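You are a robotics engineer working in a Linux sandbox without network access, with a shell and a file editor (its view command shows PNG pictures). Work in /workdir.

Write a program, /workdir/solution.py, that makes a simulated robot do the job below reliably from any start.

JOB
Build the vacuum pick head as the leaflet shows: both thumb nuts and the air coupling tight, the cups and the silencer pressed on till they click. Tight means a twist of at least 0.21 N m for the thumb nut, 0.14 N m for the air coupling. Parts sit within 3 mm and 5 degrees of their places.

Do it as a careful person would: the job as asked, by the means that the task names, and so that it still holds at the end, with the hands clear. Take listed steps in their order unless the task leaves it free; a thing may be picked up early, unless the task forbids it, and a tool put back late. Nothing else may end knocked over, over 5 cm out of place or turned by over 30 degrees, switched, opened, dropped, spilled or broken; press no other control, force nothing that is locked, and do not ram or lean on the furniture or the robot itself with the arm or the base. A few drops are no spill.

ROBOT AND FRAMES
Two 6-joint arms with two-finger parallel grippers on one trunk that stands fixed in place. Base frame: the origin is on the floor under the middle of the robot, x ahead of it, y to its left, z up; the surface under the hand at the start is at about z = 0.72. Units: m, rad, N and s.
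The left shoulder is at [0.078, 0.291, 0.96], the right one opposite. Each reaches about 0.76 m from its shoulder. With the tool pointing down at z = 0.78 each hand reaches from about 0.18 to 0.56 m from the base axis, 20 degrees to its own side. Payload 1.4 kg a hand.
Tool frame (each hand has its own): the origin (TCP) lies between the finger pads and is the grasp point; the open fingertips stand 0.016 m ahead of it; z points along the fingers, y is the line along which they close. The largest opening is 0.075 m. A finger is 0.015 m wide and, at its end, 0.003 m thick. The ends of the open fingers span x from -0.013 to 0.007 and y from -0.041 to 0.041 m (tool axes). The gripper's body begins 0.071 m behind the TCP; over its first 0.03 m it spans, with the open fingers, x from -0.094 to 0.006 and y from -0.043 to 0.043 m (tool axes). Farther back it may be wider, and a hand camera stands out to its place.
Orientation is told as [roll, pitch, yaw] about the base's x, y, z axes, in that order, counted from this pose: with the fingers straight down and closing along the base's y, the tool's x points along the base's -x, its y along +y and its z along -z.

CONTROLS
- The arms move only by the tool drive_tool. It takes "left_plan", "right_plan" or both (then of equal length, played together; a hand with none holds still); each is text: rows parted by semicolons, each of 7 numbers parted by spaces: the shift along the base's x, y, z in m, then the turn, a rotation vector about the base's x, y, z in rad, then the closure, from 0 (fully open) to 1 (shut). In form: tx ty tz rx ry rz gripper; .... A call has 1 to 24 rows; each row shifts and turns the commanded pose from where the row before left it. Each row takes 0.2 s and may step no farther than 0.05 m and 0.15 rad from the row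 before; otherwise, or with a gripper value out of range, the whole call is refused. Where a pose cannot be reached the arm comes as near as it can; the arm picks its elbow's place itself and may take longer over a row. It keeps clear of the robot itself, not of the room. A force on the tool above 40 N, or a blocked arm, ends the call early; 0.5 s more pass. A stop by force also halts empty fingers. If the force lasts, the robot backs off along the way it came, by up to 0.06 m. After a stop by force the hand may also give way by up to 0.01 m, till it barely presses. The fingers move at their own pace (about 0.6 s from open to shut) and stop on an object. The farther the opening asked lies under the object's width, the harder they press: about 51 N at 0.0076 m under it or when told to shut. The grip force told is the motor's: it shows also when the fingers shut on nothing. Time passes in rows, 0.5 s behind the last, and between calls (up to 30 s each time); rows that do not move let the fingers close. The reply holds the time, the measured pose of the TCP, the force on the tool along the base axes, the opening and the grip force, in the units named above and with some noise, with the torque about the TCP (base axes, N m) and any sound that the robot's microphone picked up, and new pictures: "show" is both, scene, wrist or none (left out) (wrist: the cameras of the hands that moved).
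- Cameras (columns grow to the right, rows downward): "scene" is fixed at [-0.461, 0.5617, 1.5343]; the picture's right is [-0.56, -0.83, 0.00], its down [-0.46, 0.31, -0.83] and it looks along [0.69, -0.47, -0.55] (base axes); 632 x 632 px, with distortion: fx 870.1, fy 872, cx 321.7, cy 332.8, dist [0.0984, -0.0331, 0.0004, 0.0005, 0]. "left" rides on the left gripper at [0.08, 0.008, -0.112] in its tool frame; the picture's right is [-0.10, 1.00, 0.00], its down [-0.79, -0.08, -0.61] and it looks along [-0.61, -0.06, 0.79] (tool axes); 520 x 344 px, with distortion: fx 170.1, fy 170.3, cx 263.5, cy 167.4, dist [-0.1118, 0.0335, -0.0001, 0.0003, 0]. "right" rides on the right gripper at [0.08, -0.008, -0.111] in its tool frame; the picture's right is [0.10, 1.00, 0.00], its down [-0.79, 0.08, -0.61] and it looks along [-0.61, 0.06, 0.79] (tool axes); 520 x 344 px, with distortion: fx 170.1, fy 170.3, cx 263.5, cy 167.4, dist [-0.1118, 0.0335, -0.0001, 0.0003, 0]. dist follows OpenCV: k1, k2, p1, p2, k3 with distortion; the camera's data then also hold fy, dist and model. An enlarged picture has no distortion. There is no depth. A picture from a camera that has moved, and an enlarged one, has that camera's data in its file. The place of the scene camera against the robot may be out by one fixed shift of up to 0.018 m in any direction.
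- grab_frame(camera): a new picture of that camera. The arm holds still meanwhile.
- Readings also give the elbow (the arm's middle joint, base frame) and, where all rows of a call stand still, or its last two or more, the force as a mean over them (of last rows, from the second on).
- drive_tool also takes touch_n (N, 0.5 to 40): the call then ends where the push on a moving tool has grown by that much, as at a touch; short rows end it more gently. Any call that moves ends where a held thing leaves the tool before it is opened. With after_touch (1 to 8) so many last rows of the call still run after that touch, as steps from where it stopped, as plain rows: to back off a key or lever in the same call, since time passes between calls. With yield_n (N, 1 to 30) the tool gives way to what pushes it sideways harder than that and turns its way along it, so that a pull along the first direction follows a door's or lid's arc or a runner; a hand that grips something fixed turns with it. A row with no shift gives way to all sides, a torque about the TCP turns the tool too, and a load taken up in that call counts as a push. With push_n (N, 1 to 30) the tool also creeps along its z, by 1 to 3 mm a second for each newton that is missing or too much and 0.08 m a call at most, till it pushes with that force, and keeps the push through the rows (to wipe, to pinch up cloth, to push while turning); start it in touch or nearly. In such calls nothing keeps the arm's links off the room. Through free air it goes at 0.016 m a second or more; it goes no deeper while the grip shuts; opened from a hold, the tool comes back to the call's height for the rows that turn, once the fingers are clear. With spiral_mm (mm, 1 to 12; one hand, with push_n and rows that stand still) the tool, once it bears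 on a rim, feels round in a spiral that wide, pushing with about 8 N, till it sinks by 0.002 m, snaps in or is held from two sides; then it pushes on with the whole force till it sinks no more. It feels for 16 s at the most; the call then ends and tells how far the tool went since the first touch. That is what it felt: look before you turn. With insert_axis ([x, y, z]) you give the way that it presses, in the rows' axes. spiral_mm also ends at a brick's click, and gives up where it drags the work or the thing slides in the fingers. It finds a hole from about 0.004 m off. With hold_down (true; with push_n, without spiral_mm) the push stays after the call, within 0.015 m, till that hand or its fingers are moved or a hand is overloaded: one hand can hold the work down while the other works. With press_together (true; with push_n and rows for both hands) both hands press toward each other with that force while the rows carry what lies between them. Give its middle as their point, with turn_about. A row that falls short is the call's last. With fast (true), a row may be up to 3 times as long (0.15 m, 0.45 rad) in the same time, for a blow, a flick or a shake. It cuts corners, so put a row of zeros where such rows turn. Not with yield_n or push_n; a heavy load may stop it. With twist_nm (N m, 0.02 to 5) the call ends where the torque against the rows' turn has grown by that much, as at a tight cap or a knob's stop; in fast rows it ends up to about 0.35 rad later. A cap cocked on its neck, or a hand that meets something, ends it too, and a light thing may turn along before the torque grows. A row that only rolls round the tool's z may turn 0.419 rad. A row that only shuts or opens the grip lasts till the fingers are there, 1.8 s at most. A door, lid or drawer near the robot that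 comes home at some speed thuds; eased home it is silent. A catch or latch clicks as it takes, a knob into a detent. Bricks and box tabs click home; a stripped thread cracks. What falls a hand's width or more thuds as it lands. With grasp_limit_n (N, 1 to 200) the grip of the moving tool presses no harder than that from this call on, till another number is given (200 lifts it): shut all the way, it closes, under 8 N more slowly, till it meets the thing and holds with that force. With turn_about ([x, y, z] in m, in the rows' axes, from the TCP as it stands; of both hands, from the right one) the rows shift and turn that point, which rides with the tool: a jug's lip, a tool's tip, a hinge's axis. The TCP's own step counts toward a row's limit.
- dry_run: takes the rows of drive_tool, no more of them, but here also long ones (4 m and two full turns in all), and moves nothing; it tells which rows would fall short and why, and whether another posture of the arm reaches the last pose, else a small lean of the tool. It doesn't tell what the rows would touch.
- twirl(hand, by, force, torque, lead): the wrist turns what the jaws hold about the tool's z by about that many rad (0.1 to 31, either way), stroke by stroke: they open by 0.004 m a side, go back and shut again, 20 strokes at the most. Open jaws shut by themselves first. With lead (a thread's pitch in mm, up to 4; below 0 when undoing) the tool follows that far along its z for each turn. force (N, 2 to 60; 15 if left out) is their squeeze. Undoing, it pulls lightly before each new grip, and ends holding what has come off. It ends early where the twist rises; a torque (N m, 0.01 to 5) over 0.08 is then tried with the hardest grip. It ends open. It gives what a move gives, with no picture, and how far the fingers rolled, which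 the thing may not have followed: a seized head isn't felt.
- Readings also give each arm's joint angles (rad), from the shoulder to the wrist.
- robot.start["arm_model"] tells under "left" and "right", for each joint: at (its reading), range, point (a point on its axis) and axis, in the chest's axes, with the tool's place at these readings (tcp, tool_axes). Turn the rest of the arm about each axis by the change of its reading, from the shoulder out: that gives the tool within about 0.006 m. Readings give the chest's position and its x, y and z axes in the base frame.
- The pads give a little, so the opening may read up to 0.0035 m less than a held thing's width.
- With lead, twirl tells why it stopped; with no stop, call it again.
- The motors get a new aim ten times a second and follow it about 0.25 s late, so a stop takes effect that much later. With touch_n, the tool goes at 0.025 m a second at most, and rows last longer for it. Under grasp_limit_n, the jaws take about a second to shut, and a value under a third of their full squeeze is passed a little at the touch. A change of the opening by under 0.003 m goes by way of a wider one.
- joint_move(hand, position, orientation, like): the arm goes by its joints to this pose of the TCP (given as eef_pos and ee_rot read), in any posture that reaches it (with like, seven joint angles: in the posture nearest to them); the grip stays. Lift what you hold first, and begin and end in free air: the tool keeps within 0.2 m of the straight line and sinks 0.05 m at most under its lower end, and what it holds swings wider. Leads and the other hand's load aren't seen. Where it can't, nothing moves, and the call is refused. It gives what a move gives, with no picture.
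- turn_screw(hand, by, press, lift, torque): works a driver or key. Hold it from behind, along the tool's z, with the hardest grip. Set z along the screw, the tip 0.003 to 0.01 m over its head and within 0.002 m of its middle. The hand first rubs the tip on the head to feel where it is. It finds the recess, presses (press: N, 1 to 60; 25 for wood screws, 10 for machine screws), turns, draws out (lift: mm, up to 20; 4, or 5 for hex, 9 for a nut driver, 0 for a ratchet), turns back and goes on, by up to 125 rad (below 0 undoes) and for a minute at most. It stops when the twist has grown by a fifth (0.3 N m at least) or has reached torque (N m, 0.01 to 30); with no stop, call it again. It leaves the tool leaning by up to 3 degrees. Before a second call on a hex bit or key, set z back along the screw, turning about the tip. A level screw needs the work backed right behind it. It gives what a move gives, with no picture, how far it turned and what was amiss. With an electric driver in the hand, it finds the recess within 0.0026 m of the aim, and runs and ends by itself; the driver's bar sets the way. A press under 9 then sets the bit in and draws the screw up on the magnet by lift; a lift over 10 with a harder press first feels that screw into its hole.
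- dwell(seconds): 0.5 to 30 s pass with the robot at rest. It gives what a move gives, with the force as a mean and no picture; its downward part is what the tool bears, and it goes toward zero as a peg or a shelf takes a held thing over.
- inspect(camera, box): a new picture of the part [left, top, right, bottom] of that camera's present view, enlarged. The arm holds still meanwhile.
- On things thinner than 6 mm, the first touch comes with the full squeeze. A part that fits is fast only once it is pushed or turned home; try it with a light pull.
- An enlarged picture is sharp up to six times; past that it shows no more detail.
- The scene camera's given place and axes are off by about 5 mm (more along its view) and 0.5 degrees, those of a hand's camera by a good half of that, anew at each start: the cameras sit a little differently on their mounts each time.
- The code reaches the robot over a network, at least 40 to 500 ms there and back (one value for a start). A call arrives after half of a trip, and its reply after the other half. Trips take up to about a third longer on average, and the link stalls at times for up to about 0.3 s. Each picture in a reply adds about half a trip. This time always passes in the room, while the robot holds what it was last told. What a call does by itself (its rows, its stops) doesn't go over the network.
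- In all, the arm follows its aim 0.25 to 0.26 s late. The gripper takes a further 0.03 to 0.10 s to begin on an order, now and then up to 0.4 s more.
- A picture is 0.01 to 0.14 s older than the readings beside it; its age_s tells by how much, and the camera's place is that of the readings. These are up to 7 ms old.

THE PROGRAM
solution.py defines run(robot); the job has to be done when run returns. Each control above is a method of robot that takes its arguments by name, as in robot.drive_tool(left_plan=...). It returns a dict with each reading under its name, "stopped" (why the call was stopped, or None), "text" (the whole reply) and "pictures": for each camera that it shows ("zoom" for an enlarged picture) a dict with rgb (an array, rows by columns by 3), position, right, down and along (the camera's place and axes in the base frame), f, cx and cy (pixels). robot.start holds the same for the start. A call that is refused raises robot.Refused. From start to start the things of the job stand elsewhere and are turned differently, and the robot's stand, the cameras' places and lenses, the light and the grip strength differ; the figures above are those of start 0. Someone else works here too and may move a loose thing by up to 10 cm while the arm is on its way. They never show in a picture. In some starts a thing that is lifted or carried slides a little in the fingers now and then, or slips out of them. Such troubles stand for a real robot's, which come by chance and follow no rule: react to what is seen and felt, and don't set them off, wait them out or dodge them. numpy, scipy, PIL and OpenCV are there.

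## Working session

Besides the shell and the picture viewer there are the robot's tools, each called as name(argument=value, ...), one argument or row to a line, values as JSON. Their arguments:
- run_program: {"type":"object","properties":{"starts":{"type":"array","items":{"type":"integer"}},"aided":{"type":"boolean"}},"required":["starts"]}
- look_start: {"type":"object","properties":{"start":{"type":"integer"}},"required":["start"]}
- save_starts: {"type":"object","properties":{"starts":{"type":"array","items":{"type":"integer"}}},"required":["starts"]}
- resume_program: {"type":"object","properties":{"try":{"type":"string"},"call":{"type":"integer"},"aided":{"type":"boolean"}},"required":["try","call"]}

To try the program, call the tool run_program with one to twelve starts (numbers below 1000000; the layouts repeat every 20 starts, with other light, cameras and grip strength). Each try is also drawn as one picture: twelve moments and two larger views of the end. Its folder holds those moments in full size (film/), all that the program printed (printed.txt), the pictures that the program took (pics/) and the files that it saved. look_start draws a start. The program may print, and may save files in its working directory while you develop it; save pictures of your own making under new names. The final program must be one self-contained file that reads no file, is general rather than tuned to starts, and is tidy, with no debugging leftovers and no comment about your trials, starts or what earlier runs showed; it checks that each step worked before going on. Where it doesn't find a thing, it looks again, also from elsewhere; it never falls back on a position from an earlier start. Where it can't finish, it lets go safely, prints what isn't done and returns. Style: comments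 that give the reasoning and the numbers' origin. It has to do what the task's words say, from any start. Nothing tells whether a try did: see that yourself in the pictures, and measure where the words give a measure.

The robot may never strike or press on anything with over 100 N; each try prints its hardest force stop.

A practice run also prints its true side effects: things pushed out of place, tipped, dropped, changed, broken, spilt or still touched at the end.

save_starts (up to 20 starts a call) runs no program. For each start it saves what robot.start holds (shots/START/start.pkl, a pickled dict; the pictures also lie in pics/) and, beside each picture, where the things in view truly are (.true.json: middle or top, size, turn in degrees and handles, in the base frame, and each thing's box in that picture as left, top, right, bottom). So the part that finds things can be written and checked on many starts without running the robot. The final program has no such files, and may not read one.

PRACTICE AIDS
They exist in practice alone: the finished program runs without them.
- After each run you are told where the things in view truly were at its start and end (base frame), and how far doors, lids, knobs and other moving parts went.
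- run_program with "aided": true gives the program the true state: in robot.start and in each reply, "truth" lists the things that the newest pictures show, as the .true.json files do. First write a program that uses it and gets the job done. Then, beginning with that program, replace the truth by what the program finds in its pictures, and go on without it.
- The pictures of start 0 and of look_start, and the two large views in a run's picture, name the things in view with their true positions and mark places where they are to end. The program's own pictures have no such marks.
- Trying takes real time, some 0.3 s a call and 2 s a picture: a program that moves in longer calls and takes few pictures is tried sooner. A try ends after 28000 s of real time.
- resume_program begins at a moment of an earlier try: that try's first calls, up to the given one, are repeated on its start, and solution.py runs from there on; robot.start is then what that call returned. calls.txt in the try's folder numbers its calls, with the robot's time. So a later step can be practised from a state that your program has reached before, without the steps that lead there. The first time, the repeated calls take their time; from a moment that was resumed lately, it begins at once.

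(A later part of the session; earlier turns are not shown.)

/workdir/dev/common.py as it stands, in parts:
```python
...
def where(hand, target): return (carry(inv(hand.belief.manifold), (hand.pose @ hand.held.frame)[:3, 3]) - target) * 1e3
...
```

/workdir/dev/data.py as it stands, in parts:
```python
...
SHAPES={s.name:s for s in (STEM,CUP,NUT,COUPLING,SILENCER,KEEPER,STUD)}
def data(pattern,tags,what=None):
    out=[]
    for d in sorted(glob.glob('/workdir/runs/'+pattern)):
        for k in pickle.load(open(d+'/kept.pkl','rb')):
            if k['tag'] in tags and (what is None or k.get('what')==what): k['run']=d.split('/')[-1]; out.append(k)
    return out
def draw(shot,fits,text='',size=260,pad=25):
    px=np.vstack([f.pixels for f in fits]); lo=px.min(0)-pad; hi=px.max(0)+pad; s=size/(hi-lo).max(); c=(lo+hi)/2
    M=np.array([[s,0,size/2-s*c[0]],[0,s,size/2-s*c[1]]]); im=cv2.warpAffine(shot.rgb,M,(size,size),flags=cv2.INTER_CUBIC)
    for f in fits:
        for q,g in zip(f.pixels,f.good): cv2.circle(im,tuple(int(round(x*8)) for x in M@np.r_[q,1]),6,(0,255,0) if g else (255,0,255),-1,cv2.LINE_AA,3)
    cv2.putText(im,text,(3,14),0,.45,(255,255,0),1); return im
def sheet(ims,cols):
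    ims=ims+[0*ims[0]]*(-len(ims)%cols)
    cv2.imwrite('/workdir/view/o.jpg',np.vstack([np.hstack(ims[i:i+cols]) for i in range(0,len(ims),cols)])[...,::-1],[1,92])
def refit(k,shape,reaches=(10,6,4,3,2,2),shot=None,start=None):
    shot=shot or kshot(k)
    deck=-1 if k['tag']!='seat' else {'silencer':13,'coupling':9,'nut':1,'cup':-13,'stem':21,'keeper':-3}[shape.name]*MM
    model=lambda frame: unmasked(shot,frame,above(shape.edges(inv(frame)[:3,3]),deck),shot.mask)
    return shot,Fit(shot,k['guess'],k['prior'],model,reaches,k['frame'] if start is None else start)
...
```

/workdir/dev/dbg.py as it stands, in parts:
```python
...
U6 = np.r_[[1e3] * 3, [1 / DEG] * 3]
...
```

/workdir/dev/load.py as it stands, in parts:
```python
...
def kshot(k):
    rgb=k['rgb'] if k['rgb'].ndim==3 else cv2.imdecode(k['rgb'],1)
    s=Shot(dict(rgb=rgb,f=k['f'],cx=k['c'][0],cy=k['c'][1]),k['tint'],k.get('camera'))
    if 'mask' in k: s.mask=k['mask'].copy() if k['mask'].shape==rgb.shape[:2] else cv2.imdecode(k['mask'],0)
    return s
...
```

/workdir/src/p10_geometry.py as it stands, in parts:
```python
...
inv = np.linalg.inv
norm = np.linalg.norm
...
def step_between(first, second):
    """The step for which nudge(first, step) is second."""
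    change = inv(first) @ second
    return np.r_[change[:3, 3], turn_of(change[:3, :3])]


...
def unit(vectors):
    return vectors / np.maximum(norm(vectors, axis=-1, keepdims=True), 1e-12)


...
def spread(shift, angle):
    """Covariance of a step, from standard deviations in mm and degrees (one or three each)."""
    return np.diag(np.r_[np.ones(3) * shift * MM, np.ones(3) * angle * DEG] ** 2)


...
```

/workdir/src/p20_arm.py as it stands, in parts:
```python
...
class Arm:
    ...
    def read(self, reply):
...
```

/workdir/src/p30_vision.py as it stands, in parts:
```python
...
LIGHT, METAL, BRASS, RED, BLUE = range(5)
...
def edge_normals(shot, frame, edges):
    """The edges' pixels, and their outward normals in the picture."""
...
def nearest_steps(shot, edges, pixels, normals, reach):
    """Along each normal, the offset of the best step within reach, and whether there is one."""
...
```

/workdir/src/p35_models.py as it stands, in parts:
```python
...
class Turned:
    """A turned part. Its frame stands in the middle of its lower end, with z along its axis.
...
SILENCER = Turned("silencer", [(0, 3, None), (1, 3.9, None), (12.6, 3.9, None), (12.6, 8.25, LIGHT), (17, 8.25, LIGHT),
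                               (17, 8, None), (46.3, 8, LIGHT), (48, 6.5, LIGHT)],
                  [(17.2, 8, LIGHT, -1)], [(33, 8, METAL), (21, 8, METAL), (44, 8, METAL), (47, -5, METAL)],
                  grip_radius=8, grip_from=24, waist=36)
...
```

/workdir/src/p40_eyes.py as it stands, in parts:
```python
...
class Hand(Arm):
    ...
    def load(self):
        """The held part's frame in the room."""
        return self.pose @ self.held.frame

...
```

View /workdir/start0/pics/000_scene.png

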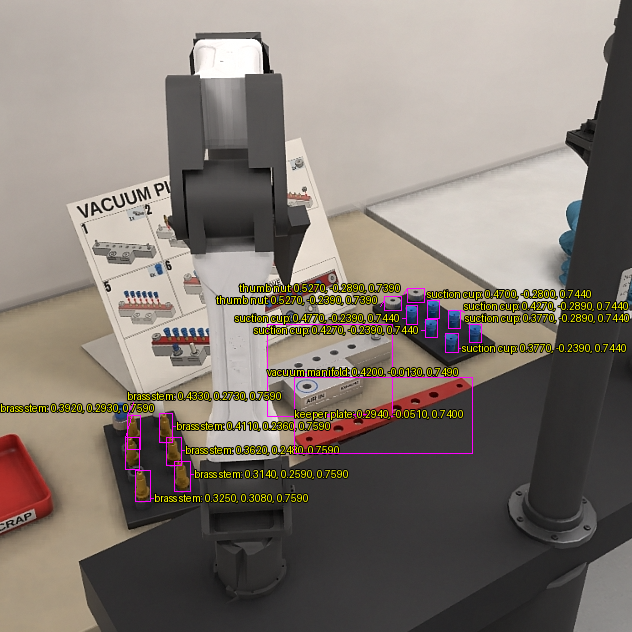

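```bash
cd /workdir && for s in 21 27; do echo == $s; grep -E "stroke|tighten|REPLY|TROUBLE|seat .* (nut|coupling)" runs/031_start$s/trace.txt | cut -c1-210 | head -75; done
```

```text
== 21
[332 452s] strokes left 16.00 [ 70. -70.]
[336 464s] seat 98/0.94 nut [-0.2 -0.1  8.2  0.4 -0.6 -0. ] 
[341 473s] stroke 7.73 0.12 [ 0.  -1.8 -3.9  0.5 -0.7  0.2] [-0.4 -0.3 -2.1] [[0.511, 0.064, 0.78, -177.0, 0]]
[343 480s] stroke 7.24 0.05 [ 0.6 -2.   0.  -0.  -0.8 -0. ] [-0.7  0.1 -2.1] [[0.511, 0.064, 0.78, 41.0, 0]]
[345 487s] stroke 6.76 0.02 [ 0.3 -2.  -2.2 -0.1 -0.9  0.2] [-0.8  0.6 -1.2] [[0.511, 0.064, 0.779, -98.0, 0]]
[347 494s] stroke 6.27 0.06 [ 0.6 -1.7 -1.   0.  -0.8  0.2] [-0.857  0.772 -0.865] [[0.511, 0.064, 0.779, 127.0, 0]]
[349 501s] stroke 5.78 0.05 [ 0.3 -1.7  0.8 -0.1 -0.8  0.3] [-0.8  1.2 -1.8] [[0.51, 0.064, 0.779, -14.0, 0]]
[351 507s] stroke 5.30 0.03 [-0.1 -2.3  0.7 -0.1 -0.9  0.2] [-0.6  1.1 -1.9] [[0.51, 0.064, 0.778, -152.0, 0]]
[353 514s] stroke 4.81 0.09 [-0.2 -1.9 -2.2 -0.2 -0.5 -0. ] [-0.6  1.1 -1.1] [[0.51, 0.064, 0.778, 68.0, 0]]
[355 521s] stroke 4.32 0.05 [ 0.  -1.8 -0.9  0.1 -0.8  0.2] [-0.4  0.9 -1.1] [[0.51, 0.064, 0.777, -71.0, 0]]
[357 528s] stroke 3.84 0.04 [-0.1 -1.5  1.  -0.1 -0.5  0.1] [-0.3  0.6 -2. ] [[0.51, 0.064, 0.777, 151.0, 0]]
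[359 535s] stroke 3.35 0.01 [-0.2 -1.6 -1.4  0.  -0.8  0.2] [-0.7  0.7 -1.4] [[0.51, 0.064, 0.776, 10.0, 0]]
[361 542s] stroke 2.87 0.02 [-0.4 -1.3  1.1  0.  -0.8 -0. ] [-0.5  0.7 -2.3] [[0.51, 0.064, 0.776, -129.0, 0]]
[363 549s] stroke 2.38 0.02 [-0.  -1.5 -2.3  0.1 -0.4  0.1] [-0.4  0.7 -1.6] [[0.51, 0.064, 0.775, 96.0, 0]]
[365 555s] stroke 1.89 0.06 [-0.2 -2.3 -0.9  0.1 -0.1  0.1] [-0.001  0.615 -0.468] [[0.509, 0.065, 0.775, -44.0, 0]]
[367 562s] stroke 1.41 0.08 [ 0.1 -1.5  0.2  0.  -0.5 -0. ] [-0.1  0.5 -1.2] [[0.509, 0.065, 0.774, 177.0, 0]]
[369 569s] stroke 0.92 0.09 [-0.6 -1.2 -0.6  0.2 -0.3  0.2] [-0.3  0.5 -1.3] [[0.509, 0.065, 0.774, 37.0, 0]]
[371 576s] stroke 0.44 0.08 [-0.324 -0.313  0.065  0.151 -0.273  0.274] [-0.6  0.4 -1.8] [[0.509, 0.065, 0.773, -59.0, 0]]
[373 583s] stroke -0.05 0.10 [-0.7 -0.2 -1.8  0.5 -0.4  0.6] [-0.3 -0.1 -1.5] [[0.509, 0.065, 0.773, -67.0, 0]]
[375 590s] stroke -0.54 0.17 [ 0.2  1.4 -1.   0.4 -0.1  0.8] [-0.3 -0.9 -1.6] [[0.509, 0.065, 0.773, -68.0, 0]]
[378 595s] tighten 0.16 [  2.6   5.2  -8.6   4.9  -5.7 -20.4] [[0.509, 0.065, 0.773, -68.0, 0]]
[379 596s] tighten 0.27 [  2.4   2.4  -2.9  -1.3  -9.5 -35. ] [[0.509, 0.065, 0.773, -69.0, 0]]
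[380 597s] tighten 0.31 [  2.4   3.3  -4.7  -0.1 -12.8 -43.1] [[0.509, 0.065, 0.773, -70.0, 0]]
[381 598s] tighten 0.39 [  2.4   0.5   1.3  -5.2 -13.1 -43.5] [[0.509, 0.065, 0.773, -72.0, 0]]
[382 599s] tighten 0.30 [  1.1   1.1   1.8  -5.1 -13.  -47.6] [[0.509, 0.065, 0.773, -73.0, 0]]
[383 600s] tighten 0.40 [  0.6  -0.7   3.1  -7.2 -17.3 -50.3] [[0.509, 0.065, 0.773, -75.0, 0]]
[388 606s] seat 100/0.96 nut [-0.108 -0.197  0.332  0.586 -0.371  0.   ] 
[414 640s] strokes right 32.00 [ 70. -70.]
[417 644s] seat 92/0.88 nut [ 0.1 -0.   7.5  0.2  0.1 -0. ] 
[422 653s] stroke 6.98 0.03 [-0.2 -0.3 -3.9  0.7 -0.2  0.2] [-0.015 -0.823  0.007] [[0.6, -0.17, 0.78, 160.0, 0]]
[424 660s] stroke 6.50 0.07 [ 0.2 -1.3 -0.2  0.7  0.1  0.6] [ 0.6 -1.6  0.8] [[0.6, -0.17, 0.78, 20.0, 0]]
[426 667s] stroke 6.01 -0.04 [ 0.9 -2.2  1.5  0.4  0.3  0.2] [ 1.6 -0.7  1.7] [[0.6, -0.17, 0.779, -120.0, 0]]
[428 674s] stroke 5.53 0.00 [ 0.5 -1.1  0.   0.5  0.1  0.4] [ 2.  -0.5  2. ] [[0.6, -0.17, 0.779, 108.0, 0]]
[430 681s] stroke 5.04 0.02 [ 1.6 -0.4  1.5  0.6  0.1  0.1] [ 1.6 -0.8  0.8] [[0.6, -0.17, 0.779, -29.0, 0]]
[432 688s] stroke 4.55 0.02 [ 0.5 -1.3  1.1  0.6  0.3  0.2] [ 1.6 -0.9  1.1] [[0.6, -0.17, 0.778, -163.0, 0]]
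[434 695s] stroke 4.07 0.05 [ 0.479 -0.661  0.735  0.616  0.407  0.409] [ 2.7 -0.8  2.4] [[0.6, -0.17, 0.778, 58.0, 0]]
[436 702s] stroke 3.58 0.01 [ 0.2 -1.   3.2  0.4  0.1  0.4] [ 2.7 -1.1  1.7] [[0.6, -0.17, 0.777, -72.0, 0]]
[438 709s] stroke 3.10 0.10 [ 0.9 -0.1 -1.1  0.7  0.6  0.2] [ 2.7 -1.1  3.4] [[0.6, -0.17, 0.777, 149.0, 0]]
[440 716s] stroke 2.61 0.04 [0.6 0.3 4.3 0.8 0.4 0.5] [ 3.1 -1.4  1.7] [[0.6, -0.17, 0.776, 18.0, 0]]
[442 722s] stroke 2.12 0.02 [ 1.2 -0.4  2.1  0.6  0.2  0.4] [ 2.6 -1.6  1.5] [[0.6, -0.17, 0.776, -118.0, 0]]
[444 729s] stroke 1.64 0.09 [ 1.  -2.   0.   0.6  0.2  0. ] [ 2.4 -0.9  2. ] [[0.6, -0.17, 0.775, 108.0, 0]]
[446 736s] stroke 1.15 0.04 [ 1.5 -1.3  3.6  0.6  0.2  0.5] [ 1.9 -1.   0.8] [[0.6, -0.17, 0.775, -32.0, 0]]
[448 743s] stroke 0.66 0.05 [ 1.2 -1.1  2.6  0.3 -0.   0.2] [ 2.2 -0.8  0.3] [[0.6, -0.17, 0.774, -162.0, 0]]
[450 750s] stroke 0.18 0.08 [ 0.1  0.5 -2.8  0.6  0.6  0.4] [ 2.6 -1.5  2.1] [[0.6, -0.17, 0.774, 58.0, 0]]
[452 757s] stroke -0.31 0.01 [ 0.1 -1.3 -0.6  0.3  0.7  0.7] [ 3.1 -1.1  2.9] [[0.6, -0.17, 0.773, -70.0, 0]]
[454 764s] stroke -0.79 0.00 [ 1.9 -2.8  2.5  0.   0.2  0.2] [ 3.1 -0.4  2.8] [[0.6, -0.17, 0.773, -75.0, 0]]
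[457 769s] tighten 0.03 [-3.1 14.1 -2.9 16.4 17.5  2.9] [[0.599, -0.171, 0.773, -74.0, 0]]
[458 770s] tighten 0.06 [-2.8 11.2  3.1 12.1 26.5  4.7] [[0.599, -0.171, 0.773, -74.0, 0]]
[459 771s] tighten 0.09 [-1.4 12.6 -0.5 16.1 23.8  0.5] [[0.599, -0.171, 0.773, -74.0, 0]]
[460 772s] tighten 0.05 [ 0.2 13.2 -1.5 16.9 22.8  0.3] [[0.599, -0.171, 0.773, -74.0, 0]]
[461 773s] tighten 0.02 [ 3.  12.3 -0.3 17.4 22.   4.6] [[0.599, -0.171, 0.773, -74.0, 0]]
[462 775s] tighten 0.09 [-0.3 10.2  6.4  9.9 19.5  1.1] [[0.599, -0.171, 0.773, -74.0, 0]]
[463 776s] tighten 0.03 [-0.3 13.3  1.6 15.1 15.2  6.4] [[0.599, -0.171, 0.773, -74.0, 0]]
[464 777s] tighten 0.03 [ 1.6 13.1 -0.3 17.5 17.9  3. ] [[0.599, -0.171, 0.773, -74.0, 0]]
[465 778s] tighten 0.05 [-1.2 15.5 -5.1 22.1  8.8  3.2] [[0.599, -0.171, 0.773, -74.0, 0]]
[466 779s] tighten 0.05 [  0.1  17.9 -11.3  30.3  11.3   5.7] [[0.599, -0.171, 0.773, -74.0, 0]]
[467 780s] tighten 0.07 [-0.6 17.3 -7.  23.9 10.7  7.3] [[0.599, -0.171, 0.773, -74.0, 0]]
[468 781s] tighten 0.02 [ -0.6  22.4 -20.   36.    6.8   6.5] [[0.599, -0.171, 0.773, -74.0, 0]]
[469 782s] tighten 0.10 [ -2.1  18.6 -12.2  26.7   0.6   4. ] [[0.599, -0.171, 0.773, -74.0, 0]]
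[470 784s] tighten 0.01 [  0.4  19.7 -12.7  27.5   5.9   9.4] [[0.599, -0.171, 0.773, -74.0, 0]]
[471 785s] tighten 0.07 [  0.   22.  -16.5  28.    4.2   9.2] [[0.599, -0.171, 0.773, -74.0, 0]]
[472 786s] tighten 0.01 [  1.6  22.3 -15.9  25.8   7.3   8.5] [[0.599, -0.171, 0.773, -74.0, 0]]
[473 787s] tighten 0.00 [  0.2  27.5 -28.   37.7   2.1   7.8] [[0.599, -0.171, 0.773, -74.0, 0]]
[474 788s] tighten 0.02 [ -0.4  28.8 -30.   39.4   1.6  10.9] [[0.599, -0.171, 0.773, -74.0, 0]]
[475 789s] tighten 0.06 [ -1.4  23.7 -18.6  27.2   0.    7.9] [[0.599, -0.171, 0.773, -74.0, 0]]
[476 790s] tighten 0.10 [ -1.1  26.1 -24.7  33.1  -1.4  10.9] [[0.599, -0.171, 0.773, -74.0, 0]]
[477 791s] tighten 0.06 [ -3.   23.4 -18.   20.   -3.3   1.6] [[0.599, -0.171, 0.773, -74.0, 0]]
[478 792s] tighten 0.04 [  0.   31.5 -32.7  33.7   3.8  11.1] [[0.599, -0.171, 0.773, -74.0, 0]]
[479 794s] tighten 0.11 [ -1.4  22.3 -14.8  17.4  -1.1   7.1] [[0.599, -0.171, 0.773, -74.0, 0]]
[480 795s] tighten 0.04 [  0.1  25.1 -19.2  19.8   2.2   5.1] [[0.599, -0.171, 0.773, -74.0, 0]]
[481 796s] tighten 0.01 [  0.5  26.5 -23.7  24.6   0.4  10.3] [[0.599, -0.171, 0.773, -74.0, 0]]
[482 797s] tighten 0.03 [ -0.4  34.2 -38.5  33.   -1.7   4.9] [[0.599, -0.171, 0.773, -74.0, 0]]
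[484 804s] REPLY right stopped in row 11 (right hand): the held thing left the tool; the commanded pose is now the measured one stopped in row 11 (right hand): the held thing left the tool; the commanded pose i
[484 804s] TROUBLE the right hand was stopped: stopped in row 11 (right hand): the held thing left the tool; the commanded pose is now the measured one
[494 820s] seat 84/0.81 nut [ 0.067 -0.075 -0.016  0.261  0.411  0.   ] 
== 27
[341 407s] strokes left 8.00 [ 70. -70.]
[346 419s] seat 95/0.91 nut [ 0.   0.2  8.  -0.6  0.1  0. ] 
[351 427s] stroke 7.49 0.06 [-0.2  3.4 -7.   0.5  0.2  0.7] [-0.9 -1.5  1.2] [[0.517, 0.14, 0.78, 167.0, 0]]
[353 433s] stroke 7.00 0.08 [-0.   5.4  0.   0.4  0.2  0.9] [-0.2 -2.1  2.2] [[0.517, 0.14, 0.78, 28.0, 0]]
[355 440s] stroke 6.52 0.00 [ 0.1  3.  -1.   0.5  0.2  0.8] [ 0.6 -2.   3.3] [[0.517, 0.14, 0.78, -103.0, 0]]
[357 446s] stroke 6.03 0.04 [0.6 3.2 0.7 0.5 0.4 0.7] [ 0.9 -1.5  3.1] [[0.517, 0.14, 0.779, 118.0, 0]]
[359 453s] stroke 5.54 0.01 [ 0.7  3.  -0.4  0.3  0.4  0.4] [ 1.  -1.3  3.7] [[0.518, 0.14, 0.779, -15.0, 0]]
[361 459s] stroke 5.06 0.06 [1.  1.9 0.7 0.3 0.4 1. ] [ 0.9 -1.2  3.7] [[0.518, 0.14, 0.778, -155.0, 0]]
[363 466s] stroke 4.57 0.06 [1.  2.8 1.4 0.1 0.1 0.6] [ 0.9 -1.3  4. ] [[0.518, 0.14, 0.778, 67.0, 0]]
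[365 472s] stroke 4.09 0.05 [1.1 3.9 0.5 0.7 0.4 0.8] [ 0.9 -1.4  4. ] [[0.518, 0.14, 0.777, -72.0, 0]]
[367 479s] stroke 3.60 0.09 [1.9 4.2 1.5 0.4 0.2 0.9] [ 0.3 -1.9  3.6] [[0.518, 0.14, 0.777, 149.0, 0]]
[369 486s] stroke 3.11 0.08 [1.1 3.1 1.4 0.2 0.  0.8] [ 0.1 -1.6  2.5] [[0.518, 0.14, 0.776, 17.0, 0]]
[371 492s] stroke 2.63 0.05 [ 1.   3.5 -0.5  0.4  0.3  0.7] [-0.1 -1.7  3.4] [[0.518, 0.14, 0.776, -122.0, 0]]
[373 499s] stroke 2.14 0.10 [1.3 4.  2.2 0.1 0.1 0.8] [-0.3 -1.8  2.4] [[0.518, 0.14, 0.775, 107.0, 0]]
[375 505s] stroke 1.65 0.12 [ 1.5  3.1  2.2  0.1 -0.1  0.8] [-0.5 -1.5  2.2] [[0.518, 0.14, 0.775, -32.0, 0]]
[377 512s] stroke 1.17 0.08 [ 1.5  4.2 -1.3  0.2 -0.1  0.9] [-0.6 -1.5  3.6] [[0.518, 0.14, 0.774, -164.0, 0]]
[379 518s] stroke 0.68 0.00 [ 1.4  3.8  2.6  0.3 -0.3  0.8] [-0.6 -1.5  3. ] [[0.518, 0.14, 0.774, 57.0, 0]]
[381 525s] stroke 0.20 0.01 [ 1.   2.6 -0.7  0.4  0.2  1.2] [-0.1 -1.2  3.9] [[0.518, 0.14, 0.773, -73.0, 0]]
[383 531s] stroke -0.29 0.07 [1.3 2.3 1.8 0.2 0.1 1.3] [-0.2 -0.9  2.9] [[0.518, 0.14, 0.773, -84.0, 0]]
[385 538s] stroke -0.78 0.08 [ 1.   2.3  1.5 -0.1 -0.   1.3] [-0.3 -0.6  2.6] [[0.518, 0.14, 0.773, -85.0, 0]]
[388 542s] tighten 0.14 [ -2.1  -1.   -1.9  -6.1  -2.5 -24. ] [[0.518, 0.14, 0.773, -85.0, 0]]
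[389 543s] tighten 0.24 [ -1.   -0.5  -3.4  -5.5  -2.2 -34. ] [[0.518, 0.14, 0.773, -86.0, 0]]
[390 544s] tighten 0.28 [ -1.7  -0.   -4.4  -4.9  -5.4 -38.7] [[0.518, 0.14, 0.773, -88.0, 0]]
[391 545s] tighten 0.28 [ -0.6  -1.4  -1.9  -7.   -4.9 -38.8] [[0.518, 0.14, 0.773, -89.0, 0]]
[392 546s] tighten 0.34 [  0.8   1.1  -7.4  -2.2  -4.6 -44.2] [[0.518, 0.14, 0.773, -91.0, 0]]
[393 547s] tighten 0.29 [ -2.2  -1.4  -3.9  -5.3  -6.6 -45.6] [[0.518, 0.14, 0.773, -92.0, 0]]
[394 548s] tighten 0.35 [  1.8  -0.3  -4.4  -4.7  -5.  -50.3] [[0.518, 0.14, 0.773, -93.0, 0]]
[395 549s] tighten 0.39 [  0.8  -2.2  -2.6  -6.3  -5.  -58.3] [[0.518, 0.14, 0.773, -95.0, 0]]
[396 550s] tighten 0.40 [  2.2  -1.3  -3.9  -4.8  -3.7 -57.7] [[0.518, 0.14, 0.773, -96.0, 0]]
[401 555s] seat 89/0.86 nut [-0.005  0.11   0.395 -0.236  0.049 -0.   ] 
[425 584s] strokes right 0.00 [ 70. -70.]
[428 588s] seat 93/0.89 nut [-0.2  0.1  7.8 -0.2 -0.6  0. ] 
[434 598s] stroke 7.27 0.05 [-2.7  2.7 -5.  -0.1  0.5  0.9] [ 0.3 -0.1  2.7] [[0.488, -0.11, 0.78, 139.0, 0]]
[436 604s] stroke 6.78 0.07 [-2.6  3.1 -1.  -0.3  0.9  0.6] [ 0.8 -0.1  3.5] [[0.488, -0.11, 0.78, 0.0, 0]]
[438 611s] stroke 6.30 0.04 [-2.4  2.9  0.  -0.2  0.7  0.6] [ 1.1 -0.1  3.5] [[0.488, -0.11, 0.779, -139.0, 0]]
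[440 618s] stroke 5.81 0.00 [-1.7  1.6  0.4 -0.2  0.9  0.5] [0.7 0.2 3.2] [[0.488, -0.11, 0.779, 89.0, 0]]
[442 625s] stroke 5.32 0.01 [-1.2  2.6 -0.2 -0.5  0.5  0.7] [0.4 0.1 3.6] [[0.489, -0.11, 0.779, -50.0, 0]]
[444 632s] stroke 4.84 0.04 [-0.4  1.5  2.3 -0.1  0.4  0.8] [-0.1  0.3  2.6] [[0.489, -0.11, 0.778, 179.0, 0]]
[446 639s] stroke 4.35 0.07 [-1.6  3.  -0.2 -0.3  0.6  0.6] [-0.1  0.3  3.2] [[0.489, -0.11, 0.778, 39.0, 0]]
[448 645s] stroke 3.86 0.02 [-1.6  2.4 -0.8 -0.4  0.7  0.6] [0.  0.5 3.8] [[0.488, -0.11, 0.777, -97.0, 0]]
[450 652s] stroke 3.38 -0.03 [-1.9  2.4  0.1 -0.4  0.7  0.9] [0.4 0.2 4.1] [[0.488, -0.11, 0.777, 122.0, 0]]
[452 659s] stroke 2.89 0.02 [-2.2  2.9  0.3 -0.2  0.5  0.8] [ 0.7 -0.1  4. ] [[0.488, -0.11, 0.776, -16.0, 0]]
[454 666s] stroke 2.41 0.05 [-0.6  1.2  2.2 -0.1  0.6  0.6] [0.6 0.4 2.9] [[0.488, -0.11, 0.776, -152.0, 0]]
[456 673s] stroke 1.92 0.01 [-1.6  2.5 -0.6 -0.4  0.6  0.5] [0.9 0.2 3.4] [[0.488, -0.11, 0.775, 69.0, 0]]
[458 679s] stroke 1.43 0.06 [-1.5  2.8  0.3 -0.5  0.7  0.8] [0.8 0.  3.7] [[0.488, -0.11, 0.775, -66.0, 0]]
[460 686s] stroke 0.95 0.01 [-1.4  2.4  0.3 -0.3  0.8  0.8] [0.8 0.6 4.2] [[0.489, -0.11, 0.774, 154.0, 0]]
[462 692s] stroke 0.46 0.03 [-0.7  2.   3.3 -0.3  0.6  0.8] [0.6 0.3 2.8] [[0.489, -0.11, 0.774, 16.0, 0]]
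[464 699s] stroke -0.02 0.14 [-3.7  4.2 -0.8 -0.4  1.   1.6] [ 1.5 -0.6  4. ] [[0.489, -0.11, 0.773, -106.0, 0]]
[467 704s] tighten 0.14 [  0.7 -17.1  10.2  -3.    2.1  20.7] [[0.489, -0.111, 0.773, -106.0, 0]]
[468 705s] tighten 0.28 [  3.8 -27.2  24.3 -17.3   3.6  31.5] [[0.489, -0.111, 0.773, -107.0, 0]]
[469 706s] tighten 0.23 [ -2.3 -30.4  32.5 -21.4   0.7  33.9] [[0.489, -0.111, 0.773, -108.0, 0]]
[470 707s] tighten 0.23 [ -2.5 -28.6  28.9 -18.5   1.4  37.1] [[0.489, -0.111, 0.773, -110.0, 0]]
[471 708s] tighten 0.22 [ -1.8 -25.4  21.6 -14.2  -0.1  37. ] [[0.489, -0.111, 0.773, -111.0, 0]]
[472 709s] tighten 0.25 [ -4.2 -21.   14.   -9.2   0.1  41.7] [[0.489, -0.111, 0.773, -113.0, 0]]
[473 710s] tighten 0.28 [ -4.  -33.9  38.5 -27.3  -0.5  40.8] [[0.489, -0.111, 0.773, -115.0, 0]]
[474 711s] tighten 0.35 [ -4.2 -15.2   5.9  -1.7   0.8  45.8] [[0.489, -0.111, 0.773, -116.0, 0]]
[475 712s] tighten 0.34 [ -6.2 -15.7   3.9  -2.9  -3.9  47.8] [[0.489, -0.111, 0.773, -117.0, 0]]
[476 713s] tighten 0.40 [ -5.8 -16.5   3.2  -5.5  -1.2  52.2] [[0.488, -0.11, 0.773, -118.0, 0]]
[481 718s] seat 102/0.98 nut [-0.192  0.051  0.297 -0.103 -0.732  0.   ] 
[502 744s] REPLY right None heard: snap
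[531 778s] REPLY right None heard: snap
[556 808s] REPLY right None heard: snap
[584 840s] REPLY right None heard: snap
[587 844s] REPLY right None heard: pop
[612 873s] REPLY right None heard: snap
[638 901s] REPLY right None heard: snap
[669 938s] strokes right 24.00 [ 40. -40.]
[673 949s] seat 98/0.95 coupling [ 0.   0.   4.   0.2 -0.1 -0. ] 
[678 957s] stroke 3.75 0.00 [ 1.3 -0.6 -3.   0.3 -0.2  0.2] [-2.3  0.2 -2.2] []
[680 962s] stroke 3.47 0.05 [ 0.604 -0.122 -0.476  0.285  0.174  0.157] [-1.5 -0.5 -1. ] []
[682 967s] stroke 3.20 0.07 [ 0.5 -1.  -1.8  0.5  0.   0.2] [-1.1 -1.4 -0.8] []
[684 972s] stroke 2.92 0.04 [-0.1 -0.5 -1.1  0.3  0.3  0.3] [-1.1 -1.6 -0.8] []
[686 977s] stroke 2.64 0.06 [-0.4 -0.8 -1.1  0.4  0.7  0. ] [-0.3 -1.5 -0.9] []
[688 982s] stroke 2.36 0.05 [-0.  -0.8 -1.8  0.4  0.3  0.2] [-0.6 -1.7 -1.1] []
[690 987s] stroke 2.08 0.04 [ 0.7 -1.8 -1.2  0.5  0.3  0.3] [-1.  -1.6 -1.3] []
```

```bash
cd /workdir && grep -n "twist_nm" -r dev | cut -c1-220; grep -l "twist" runs/*/trace.txt runs/*/printed.txt 2>/dev/null | head; cat dev/e22.py; cat dev/load.py
```

```text
def _tighten(self, aim, yaw, last, torque):
    hand = self.hand
    wanted, firm, tw = torque + 0.09, 0, []
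    hand.grip(0, grasp_limit_n=FULL_GRIP)
    hand.heard = ''
    while yaw > last:
        yaw -= 0.03 if hand.twist > 0.1 and firm < 6 else 0.07
        hand.drive([hand.nearby(aim(yaw))], still=1)
        SAY("tighten", hand.twist, _LOG[-1]['reply'][hand.side + '_gripper_force'], hand.opening * 1e3, (hand.command - hand.joints) * 1e3, TRUE(None, hand.pose), hand.heard)
        firm += hand.twist > wanted
        tw.append(hand.twist)
    print(torque, _LOG[-1]['reply'][hand.side + '_gripper_force'], 'max %.2f last %.2f' % (max(tw), np.mean(tw[-4:])), hand.heard)
    return firm >= 3, yaw
Fitter.tighten = _tighten
def _work(self):
    self.prepare()
    self.persist(self.draw_near)
    for place in (self.steps[4][0], self.steps[5][0], self.steps[1][0], self.steps[2][0]):
        self.persist(lambda: self.fill(place), place)
    self.places = []
Job.work = _work
import glob,pickle
for _f in sorted(glob.glob('/workdir/src/p*.py')):
    exec(compile(open(_f).read(),_f,'exec'))
    if 'p10' in _f: exec(open('/workdir/dev/dbg.py').read())
_G['echo']=1
def kshot(k):
    rgb=k['rgb'] if k['rgb'].ndim==3 else cv2.imdecode(k['rgb'],1)
    s=Shot(dict(rgb=rgb,f=k['f'],cx=k['c'][0],cy=k['c'][1]),k['tint'],k.get('camera'))
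    if 'mask' in k: s.mask=k['mask'].copy() if k['mask'].shape==rgb.shape[:2] else cv2.imdecode(k['mask'],0)
    return s
class FakeRobot:
    def __init__(s,i): s.start=pickle.load(open(f'/workdir/shots/{i%20}/start.pkl','rb'))
```

```bash
cd /workdir && cat > dev/b1.py <<'E'
exec(open('/workdir/dev/data.py').read())
import re
for name in ('stem','nut','cup','coupling','silencer'):
    rows=[];last=None
    for k in data('031*',('load',),name):
        first=abs(np.sqrt(k['prior'][0,0])-.7e-3)<1e-5
        if not first or k['share']<.7: continue
        k=dict(k,prior=spread(5,2))
        shot,f=refit(k,SHAPES[name])
        d=f.frame[:3,3]+f.frame[:3,2]*SHAPES[name].waist-(k['guess'][:3,3]+k['guess'][:3,2]*SHAPES[name].waist)
        ray=unit(f.frame[:3,3])
        rows.append(np.r_[d@ray*1e3,step_between(k['guess'],f.frame)*U6,shot.focal/norm(f.frame[:3,3])/1e3,f.share])
    rows=np.array(rows); print(name,len(rows),'\n med',np.median(rows,0),'\n sd ',rows.std(0))
E
python3 dev/b1.py; grep -h -E "load .* silencer|^\[[0-9 s]*\] (not in|in )|pressed|TROUBLE" runs/031_start27/trace.txt | tail -22 | cut -c1-260
```

```text
stem 68 
 med [ 0.67  0.07 -0.2  -0.3  -0.36  0.68 -0.    4.43  0.8 ] 
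 sd  [1.5  0.62 0.27 1.11 0.41 0.86 0.   0.35 0.07]
nut 23 
 med [ 0.38  0.18 -0.04 -0.25 -0.13  0.11  0.    6.58  0.94] 
 sd  [0.44 0.35 0.08 0.35 0.21 0.23 0.   0.19 0.06]
cup 54 
 med [ 0.48  0.36  0.19 -0.18  0.53  0.41  0.    6.49  0.9 ] 
 sd  [0.31 0.3  0.88 0.32 2.24 0.45 0.   0.13 0.09]
coupling 8 
 med [ 0.08  0.32 -0.07  0.18  0.09  0.2   0.    5.1   0.84] 
 sd  [0.38 0.4  0.28 0.32 0.54 0.6  0.   0.08 0.03]
silencer 7 
 med [-2.1  -0.96  0.08  1.64  0.08  0.37  0.    4.8   0.96] 
 sd  [1.47 0.68 0.18 1.32 0.37 0.84 0.   0.32 0.03]
[338 404s] in 2 (0.9 0.2 2.2|0.1) (0.3 -0.4 -0.1|0.1) (-0.7 0.0 -0.7|0.1) (-1.3 -0.1 -2.2|0.1)
[422 581s] in 1 (-0.5 0.7 1.6|0.2) (-0.7 0.1 -1.5|0.1) (-1.3 -0.2 -4.3|-0.1)
[502 744s] in 1 (-0.6 0.7 2.1|0.1) (0.4 1.4 -1.2|0.3) (-1.0 -0.1 -8.8|-0.0)
[504 747s] pressed 4 [-0.9 -0.4 -1.4 -0.2  0.3  0. ] snap
[529 776s] in 1 (0.3 0.9 2.5|0.2) (-0.1 0.4 -2.2|0.2) (-0.7 -0.2 -7.2|0.1)
[531 778s] pressed 4 [-0.9 -0.1 -0.6 -0.3  0.2  0.1] snap
[556 808s] in 1 (-0.6 0.7 2.5|0.1) (-0.0 0.9 -1.9|0.0) (-0.7 0.4 -7.6|0.2)
[558 810s] pressed 4 [-0.832  0.09  -0.235 -0.008  0.094  0.138] snap
[584 840s] in 1 (0.2 0.4 2.9|0.1) (0.6 0.6 -1.6|0.2) (-1.0 -0.7 -8.4|0.1)
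[586 843s] pressed 4 [-0.868  0.284 -0.857 -0.326  0.585  0.156] snap
[610 870s] in 0 (-0.0 0.1 0.9|-0.0) (-0.2 0.2 -3.5|0.1)
[612 873s] pressed 4 [-0.414 -0.046 -0.709 -0.076 -0.013  0.083] snap
[637 900s] in 0 (-0.2 -0.1 1.8|0.3) (0.0 0.5 -3.2|0.3)
[639 902s] pressed 4 [-0.259  0.561 -0.016  0.048  0.12   0.304] snap
[666 934s] in 1 (0.4 0.9 4.3|0.2) (3.3 -2.6 -1.3|-0.1) (1.3 -2.0 -4.3|-0.1)
[762 1098s] load 67/0.87 silencer [-1.2 -0.2  0.8 -0.3  1.  -0. ] 
[765 1102s] load 72/0.94 silencer [-0.461  0.157  0.346  0.286  0.12   0.   ] 
[788 1122s] not in (0.6 -0.3 3.7|-0.1) (1.1 -0.7 0.0|-0.0) (0.8 -1.4 -0.3|-0.1) (1.0 -1.4 -0.7|-0.2) (0.6 -1.2 -0.4|-0.1) (0.6 -1.1 -0.4|-0.0) (0.6 -0.7 -0.7|-0.1) (0.7 -0.7 -0.7|-0.1) (0.8 -0.7 -0.7|-0.1) (0.9 -0.4 -0.8|-0.1) (1.3 -0.7 -0.1|-0.0) (1.2 -0.4 -0
[788 1122s] TROUBLE the silencer does not go in
[797 1132s] load 72/0.94 silencer [-0.129 -0.004  0.089  0.02  -0.005  0.   ] 
[803 1138s] in 1 (-0.4 0.0 2.3|0.1) (-0.7 0.1 -1.1|0.1) (-1.8 1.0 -6.4|0.0)
[805 1140s] pressed 4 [-2.   0.8 -0.1  0.1  0.5  0. ] snap
```

```bash
cd /workdir && cat > dev/b2.py <<'E'
exec(open('/workdir/dev/data.py').read())
ims=[]
D=[k for k in data('03[01]*',('load',),'silencer') if abs(np.sqrt(k['prior'][0,0])-.7e-3)<1e-5]
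for k in D[:8]:
    shot,f=refit(dict(k,prior=spread(5,2)),SILENCER); ims.append(draw(shot,[f],k['run']+' %.2f'%f.share,330,35))
for k in data('031*',('part',),'silencer')[:4]:
    shot,f=refit(k,SILENCER); ims.append(draw(shot,[f],k['run']+' %.2f'%f.share,330,35))
sheet(ims,4)
E
python3 dev/b2.py; python3 - <<'E'
import json,glob
for t in json.load(open(glob.glob('/workdir/shots/6/pics/*scene.true.json')[0] if glob.glob('/workdir/shots/6/pics/*scene.true.json') else glob.glob('/workdir/shots/6/**/*scene.true.json',recursive=True)[0])):
    if any(w in str(t) for w in('silen','coupl')): print(t)
E
```

```text
(no output)
```

View /workdir/view/o.jpg

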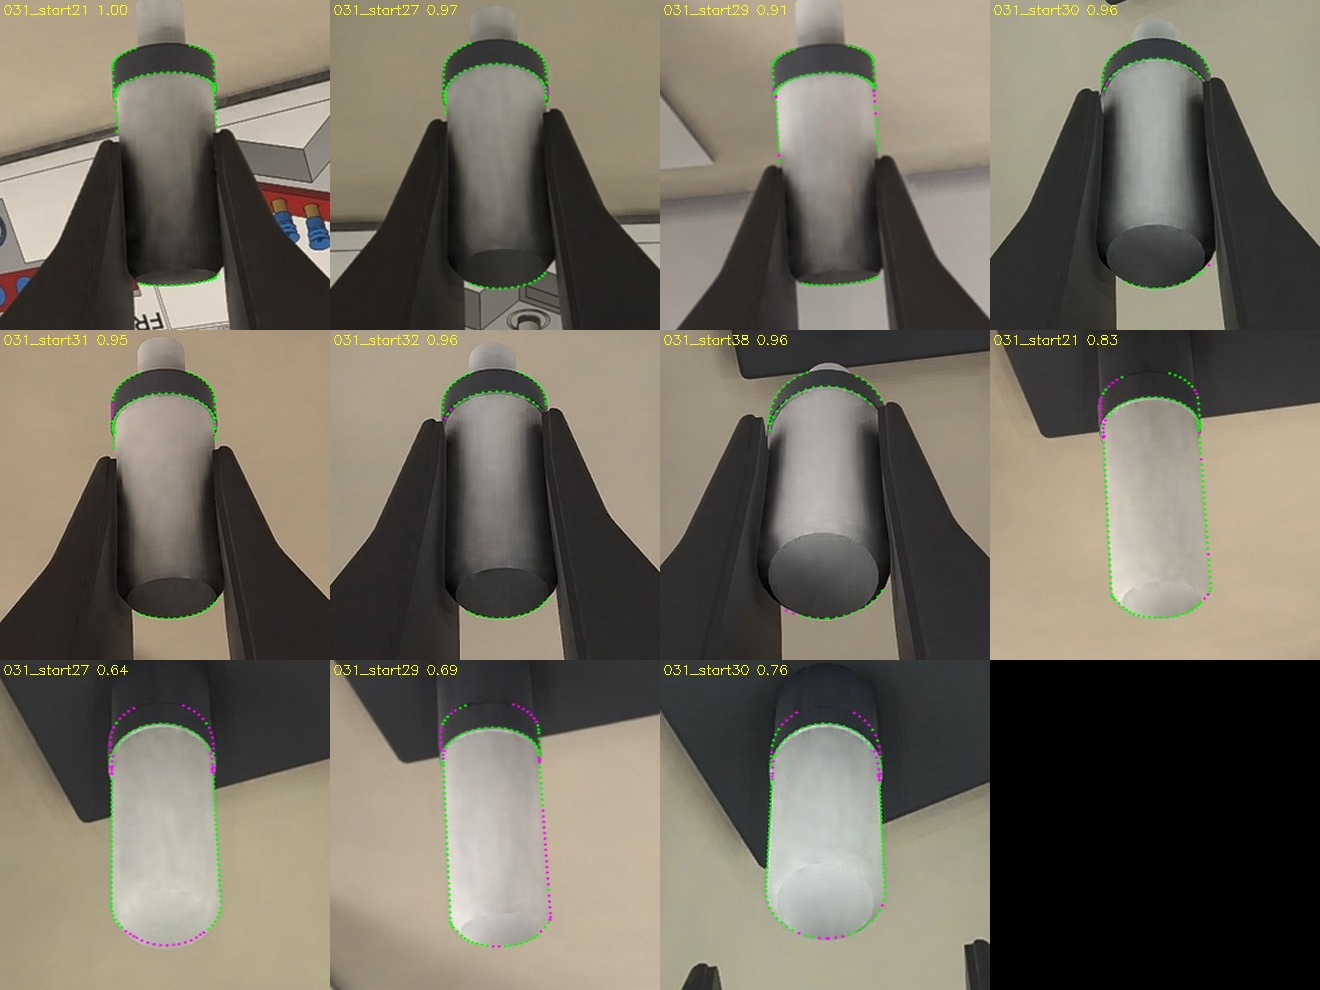

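```bash
cd /workdir && cat > dev/b3.py <<'E'
exec(open('/workdir/dev/data.py').read())
L=[k for k in data('03[01]*',('load',),'silencer') if abs(np.sqrt(k['prior'][0,0])-.7e-3)<1e-5]
S=[k for k in data('03[01]*',('seat',),'silencer') if k['share']>.6]
P=data('03[01]*',('part',),'silencer')
print(len(L),len(S),len(P))
for k in L+S+P: k['shot']=kshot(k)
for k in S: k['prior']=spread((.3,.3,.4),(.5,.5,.3)); print(k['run'],step_between(k['guess'],k['frame'])*U6,round(k['share'],2))
def make(p):
    rc,z0,z1,rb,zt,ln,rt,rp=p
    return Turned("silencer", [(0, rp-.9, LIGHT), (1, rp, LIGHT), (z0, rp, LIGHT), (z0, rc, LIGHT), (z1, rc, LIGHT),(z1, rb, None), (zt, rb, LIGHT), (ln, rt, LIGHT)],
                  [(z1+.02, rb, LIGHT, -1)], [(33, 8, METAL)],8,24,36)
def cost(p,show=False):
    sh=make(p); tot=[]; rows=[]
    for k in L+S+P:
        shot,f=refit(k,sh,(6,4,3,2,2),k['shot'])
        px,n=edge_normals(shot,f.frame,f.edges); o,found=nearest_steps(shot,f.edges,px,n,3)
        c=np.where(found,np.minimum(o**2,1.5**2),1.5**2).mean()*80
        s=step_between(k['guess'],f.frame); tot.append(c+2*s@inv(k['prior'])@s); rows.append(np.r_[s*U6,f.share])
    if show:
        rows=np.array(rows)
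        for nm,r in (('load',rows[:len(L)]),('seat',rows[len(L):len(L)+len(S)]),('part',rows[len(L)+len(S):])): print(nm,np.median(r,0),r.std(0))
    return np.sum(tot)
p=np.array([8.25,12.6,17.2,8,46.3,48,6.5,3.9]); best=cost(p,1); print(best)
for st in (.3,.15,.07):
    for it in range(2):
        for i in range(len(p)):
            for d in (st,-st):
                while True:
                    q=p.copy(); q[i]+=d; c=cost(q)
                    if c<best: best,p=c,q
                    else: break
    print(st,best,p)
cost(p,1)
E
time python3 dev/b3.py
```

```text
7 6 23
031_start27 [-0.12  0.01  0.14  0.35 -0.32  0.  ] 0.77
031_start29 [ 0.15 -0.45  0.49  0.6  -0.33  0.  ] 0.74
031_start30 [-0.37 -0.21 -0.05 -0.46  0.26  0.  ] 0.78
031_start31 [-0.02  0.25 -0.   -0.04 -0.13 -0.  ] 0.93
031_start32 [-0.18 -0.03  0.34 -0.25  0.13 -0.  ] 0.78
031_start38 [-0.52 -0.27 -0.15 -0.59  0.28  0.  ] 0.89
load [-0.58 -0.12  0.34 -0.12  1.    0.    0.81] [0.53 0.14 0.6  0.32 0.54 0.   0.04]
seat [-0.16 -0.06  0.11 -0.04 -0.03  0.    0.78] [0.18 0.21 0.13 0.2  0.11 0.   0.06]
part [-0.81 -1.03  0.37 -0.44  0.35 -0.    0.57] [ 4.72  2.4   5.32  4.36 10.19  0.    0.14]
3641.2708751480363
0.3 3278.3858577451347 [ 8.55 12.3  16.3   8.   46.   48.    6.5   3.9 ]
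0.15 3278.3858577451347 [ 8.55 12.3  16.3   8.   46.   48.    6.5   3.9 ]
0.07 3278.3858577451347 [ 8.55 12.3  16.3   8.   46.   48.    6.5   3.9 ]
load [ 0.83 -0.22  0.55 -0.05  0.5   0.    0.9 ] [0.49 0.17 0.59 0.31 1.11 0.   0.04]
seat [-0.14 -0.    0.24 -0.19  0.01  0.    0.92] [0.16 0.21 0.12 0.28 0.18 0.   0.03]
part [-0.27 -0.86  0.72 -0.3   0.08 -0.    0.53] [ 4.66  2.47  5.34  4.55 10.3   0.    0.17]
real	1m19.962s
user	1m19.870s
sys	0m0.236s
```

```bash
cd /workdir && sed -i "s/^P=data.*/P=[k for k in data('03[01]*',('part',),'silencer') if (k['camera']@k['guess'])[2,2]>.95 and k['share']>.6]/; s/^p=np.array(\[8.25.*/p=np.array([8.4,12,16,8,46.5,48,6.5,3.9]); best=cost(p,1); print(best)/; s/(.3,.15,.07)/(.2,.1,.05)/" dev/b3.py && python3 dev/b3.py | tail -12
```

```text
031_start32 [-0.18 -0.03  0.34 -0.25  0.13 -0.  ] 0.78
031_start38 [-0.52 -0.27 -0.15 -0.59  0.28  0.  ] 0.89
load [ 1.08 -0.2   0.22 -0.07 -0.07  0.    0.79] [0.51 0.14 0.58 0.28 1.54 0.   0.07]
seat [-0.09  0.08  0.19 -0.02 -0.07 -0.    0.9 ] [0.21 0.22 0.12 0.12 0.19 0.   0.04]
part [-0.13 -1.57  0.49  0.25 -0.15  0.    0.66] [1.68 1.48 0.93 0.2  0.21 0.   0.06]
1168.295192420723
0.2 930.0504321531402 [ 8.6 12.  16.2  8.  45.9 48.   6.5  3.9]
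0.1 918.154475001653 [ 8.6 11.9 16.2  8.1 45.9 48.   6.5  3.9]
0.05 902.346432141121 [ 8.6  11.95 16.25  8.05 46.   48.    6.55  3.95]
load [ 1.19 -0.24  0.31  0.02  0.44  0.    0.93] [0.43 0.19 0.51 0.36 1.22 0.   0.04]
seat [-0.09  0.02  0.17 -0.21  0.09 -0.    0.93] [0.2  0.21 0.11 0.23 0.22 0.   0.03]
part [-0.27 -1.57  0.16  0.4   0.19 -0.    0.75] [1.62 1.5  0.83 0.09 0.34 0.   0.06]
```

```bash
cd /workdir && cat > dev/b4.py <<'E'
exec(open('/workdir/dev/data.py').read())
import re,sys
def make(p):
    rc,z0,z1,rb,zt,ln,rt,rp=p
    return Turned("silencer", [(0, rp-.9, LIGHT), (1, rp, LIGHT), (z0, rp, LIGHT), (z0, rc, LIGHT), (z1, rc, LIGHT),(z1, rb, None), (zt, rb, LIGHT), (ln, rt, LIGHT)],
                  [(z1+.02, rb, LIGHT, -1)], [(33, 8, METAL)],8,24,36)
new={'silencer':[make([8.6,11.95,16.25,8.05,46,48,6.55,3.95]),make([8.5,12,16.2,8,46,48,6.5,3.95])]}
R={}
for d in sorted(glob.glob('runs/%s*'%sys.argv[1])):
    K=data(d[5:],('load',)); seen=set()
    for l in open(d+'/trace.txt'):
        m=re.match(r'\[(\d+) \d+s\] pressed \d+ \[(.*)\]',l)
        if not m: continue
        k=[k for k in K if k['n']<int(m[1])][-1]
        if k['n'] in seen: continue
        seen.add(k['n']); r=np.array(m[2].split(),float)
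        W=k['camera']@k['frame']; row=[r[:3]@W[:3,:3]]
        for sh in new.get(k['what'],[]):
            _,f=refit(dict(k,prior=spread(2,.7)),sh); row.append((r[:3]+((k['camera']@f.frame)[:3,3]-W[:3,3])*1e3)@W[:3,:3])
        R.setdefault(k['what'],[]).append(np.hstack(row))
for n,r in R.items():
    r=np.array(r); print(n,len(r),np.median(r,0),r.std(0))
    if n=='silencer': print(r)
E
python3 dev/b4.py 031
```

```text
stem 71 [-0.22 -0.45 -1.2 ] [0.45 0.61 0.46]
keeper 11 [-0.16 -0.06 -1.4 ] [0.95 0.61 0.75]
cup 53 [-0.73  0.62 -0.88] [0.44 0.58 0.51]
silencer 6 [-1.87 -0.75 -0.49  0.83 -0.97 -1.71  0.46 -0.93 -1.47] [0.77 0.49 0.41 0.52 0.43 0.18 0.34 0.46 0.27]
[[-2.14 -0.21 -0.09  0.66 -0.59 -1.29  0.3  -0.56 -1.01]
 [-2.66 -1.8  -1.32 -0.04 -1.95 -1.74  0.14 -1.97 -1.76]
 [-0.97 -0.72 -0.09  1.37 -0.94 -1.48  0.96 -0.9  -1.07]
 [-2.07 -0.78 -0.58  0.63 -1.   -1.67  0.24 -0.97 -1.44]
 [-1.66 -0.92 -0.4   1.   -1.13 -1.79  0.63 -1.11 -1.61]
 [-0.36 -0.57 -0.59  1.54 -0.77 -1.77  1.01 -0.71 -1.5 ]]
```

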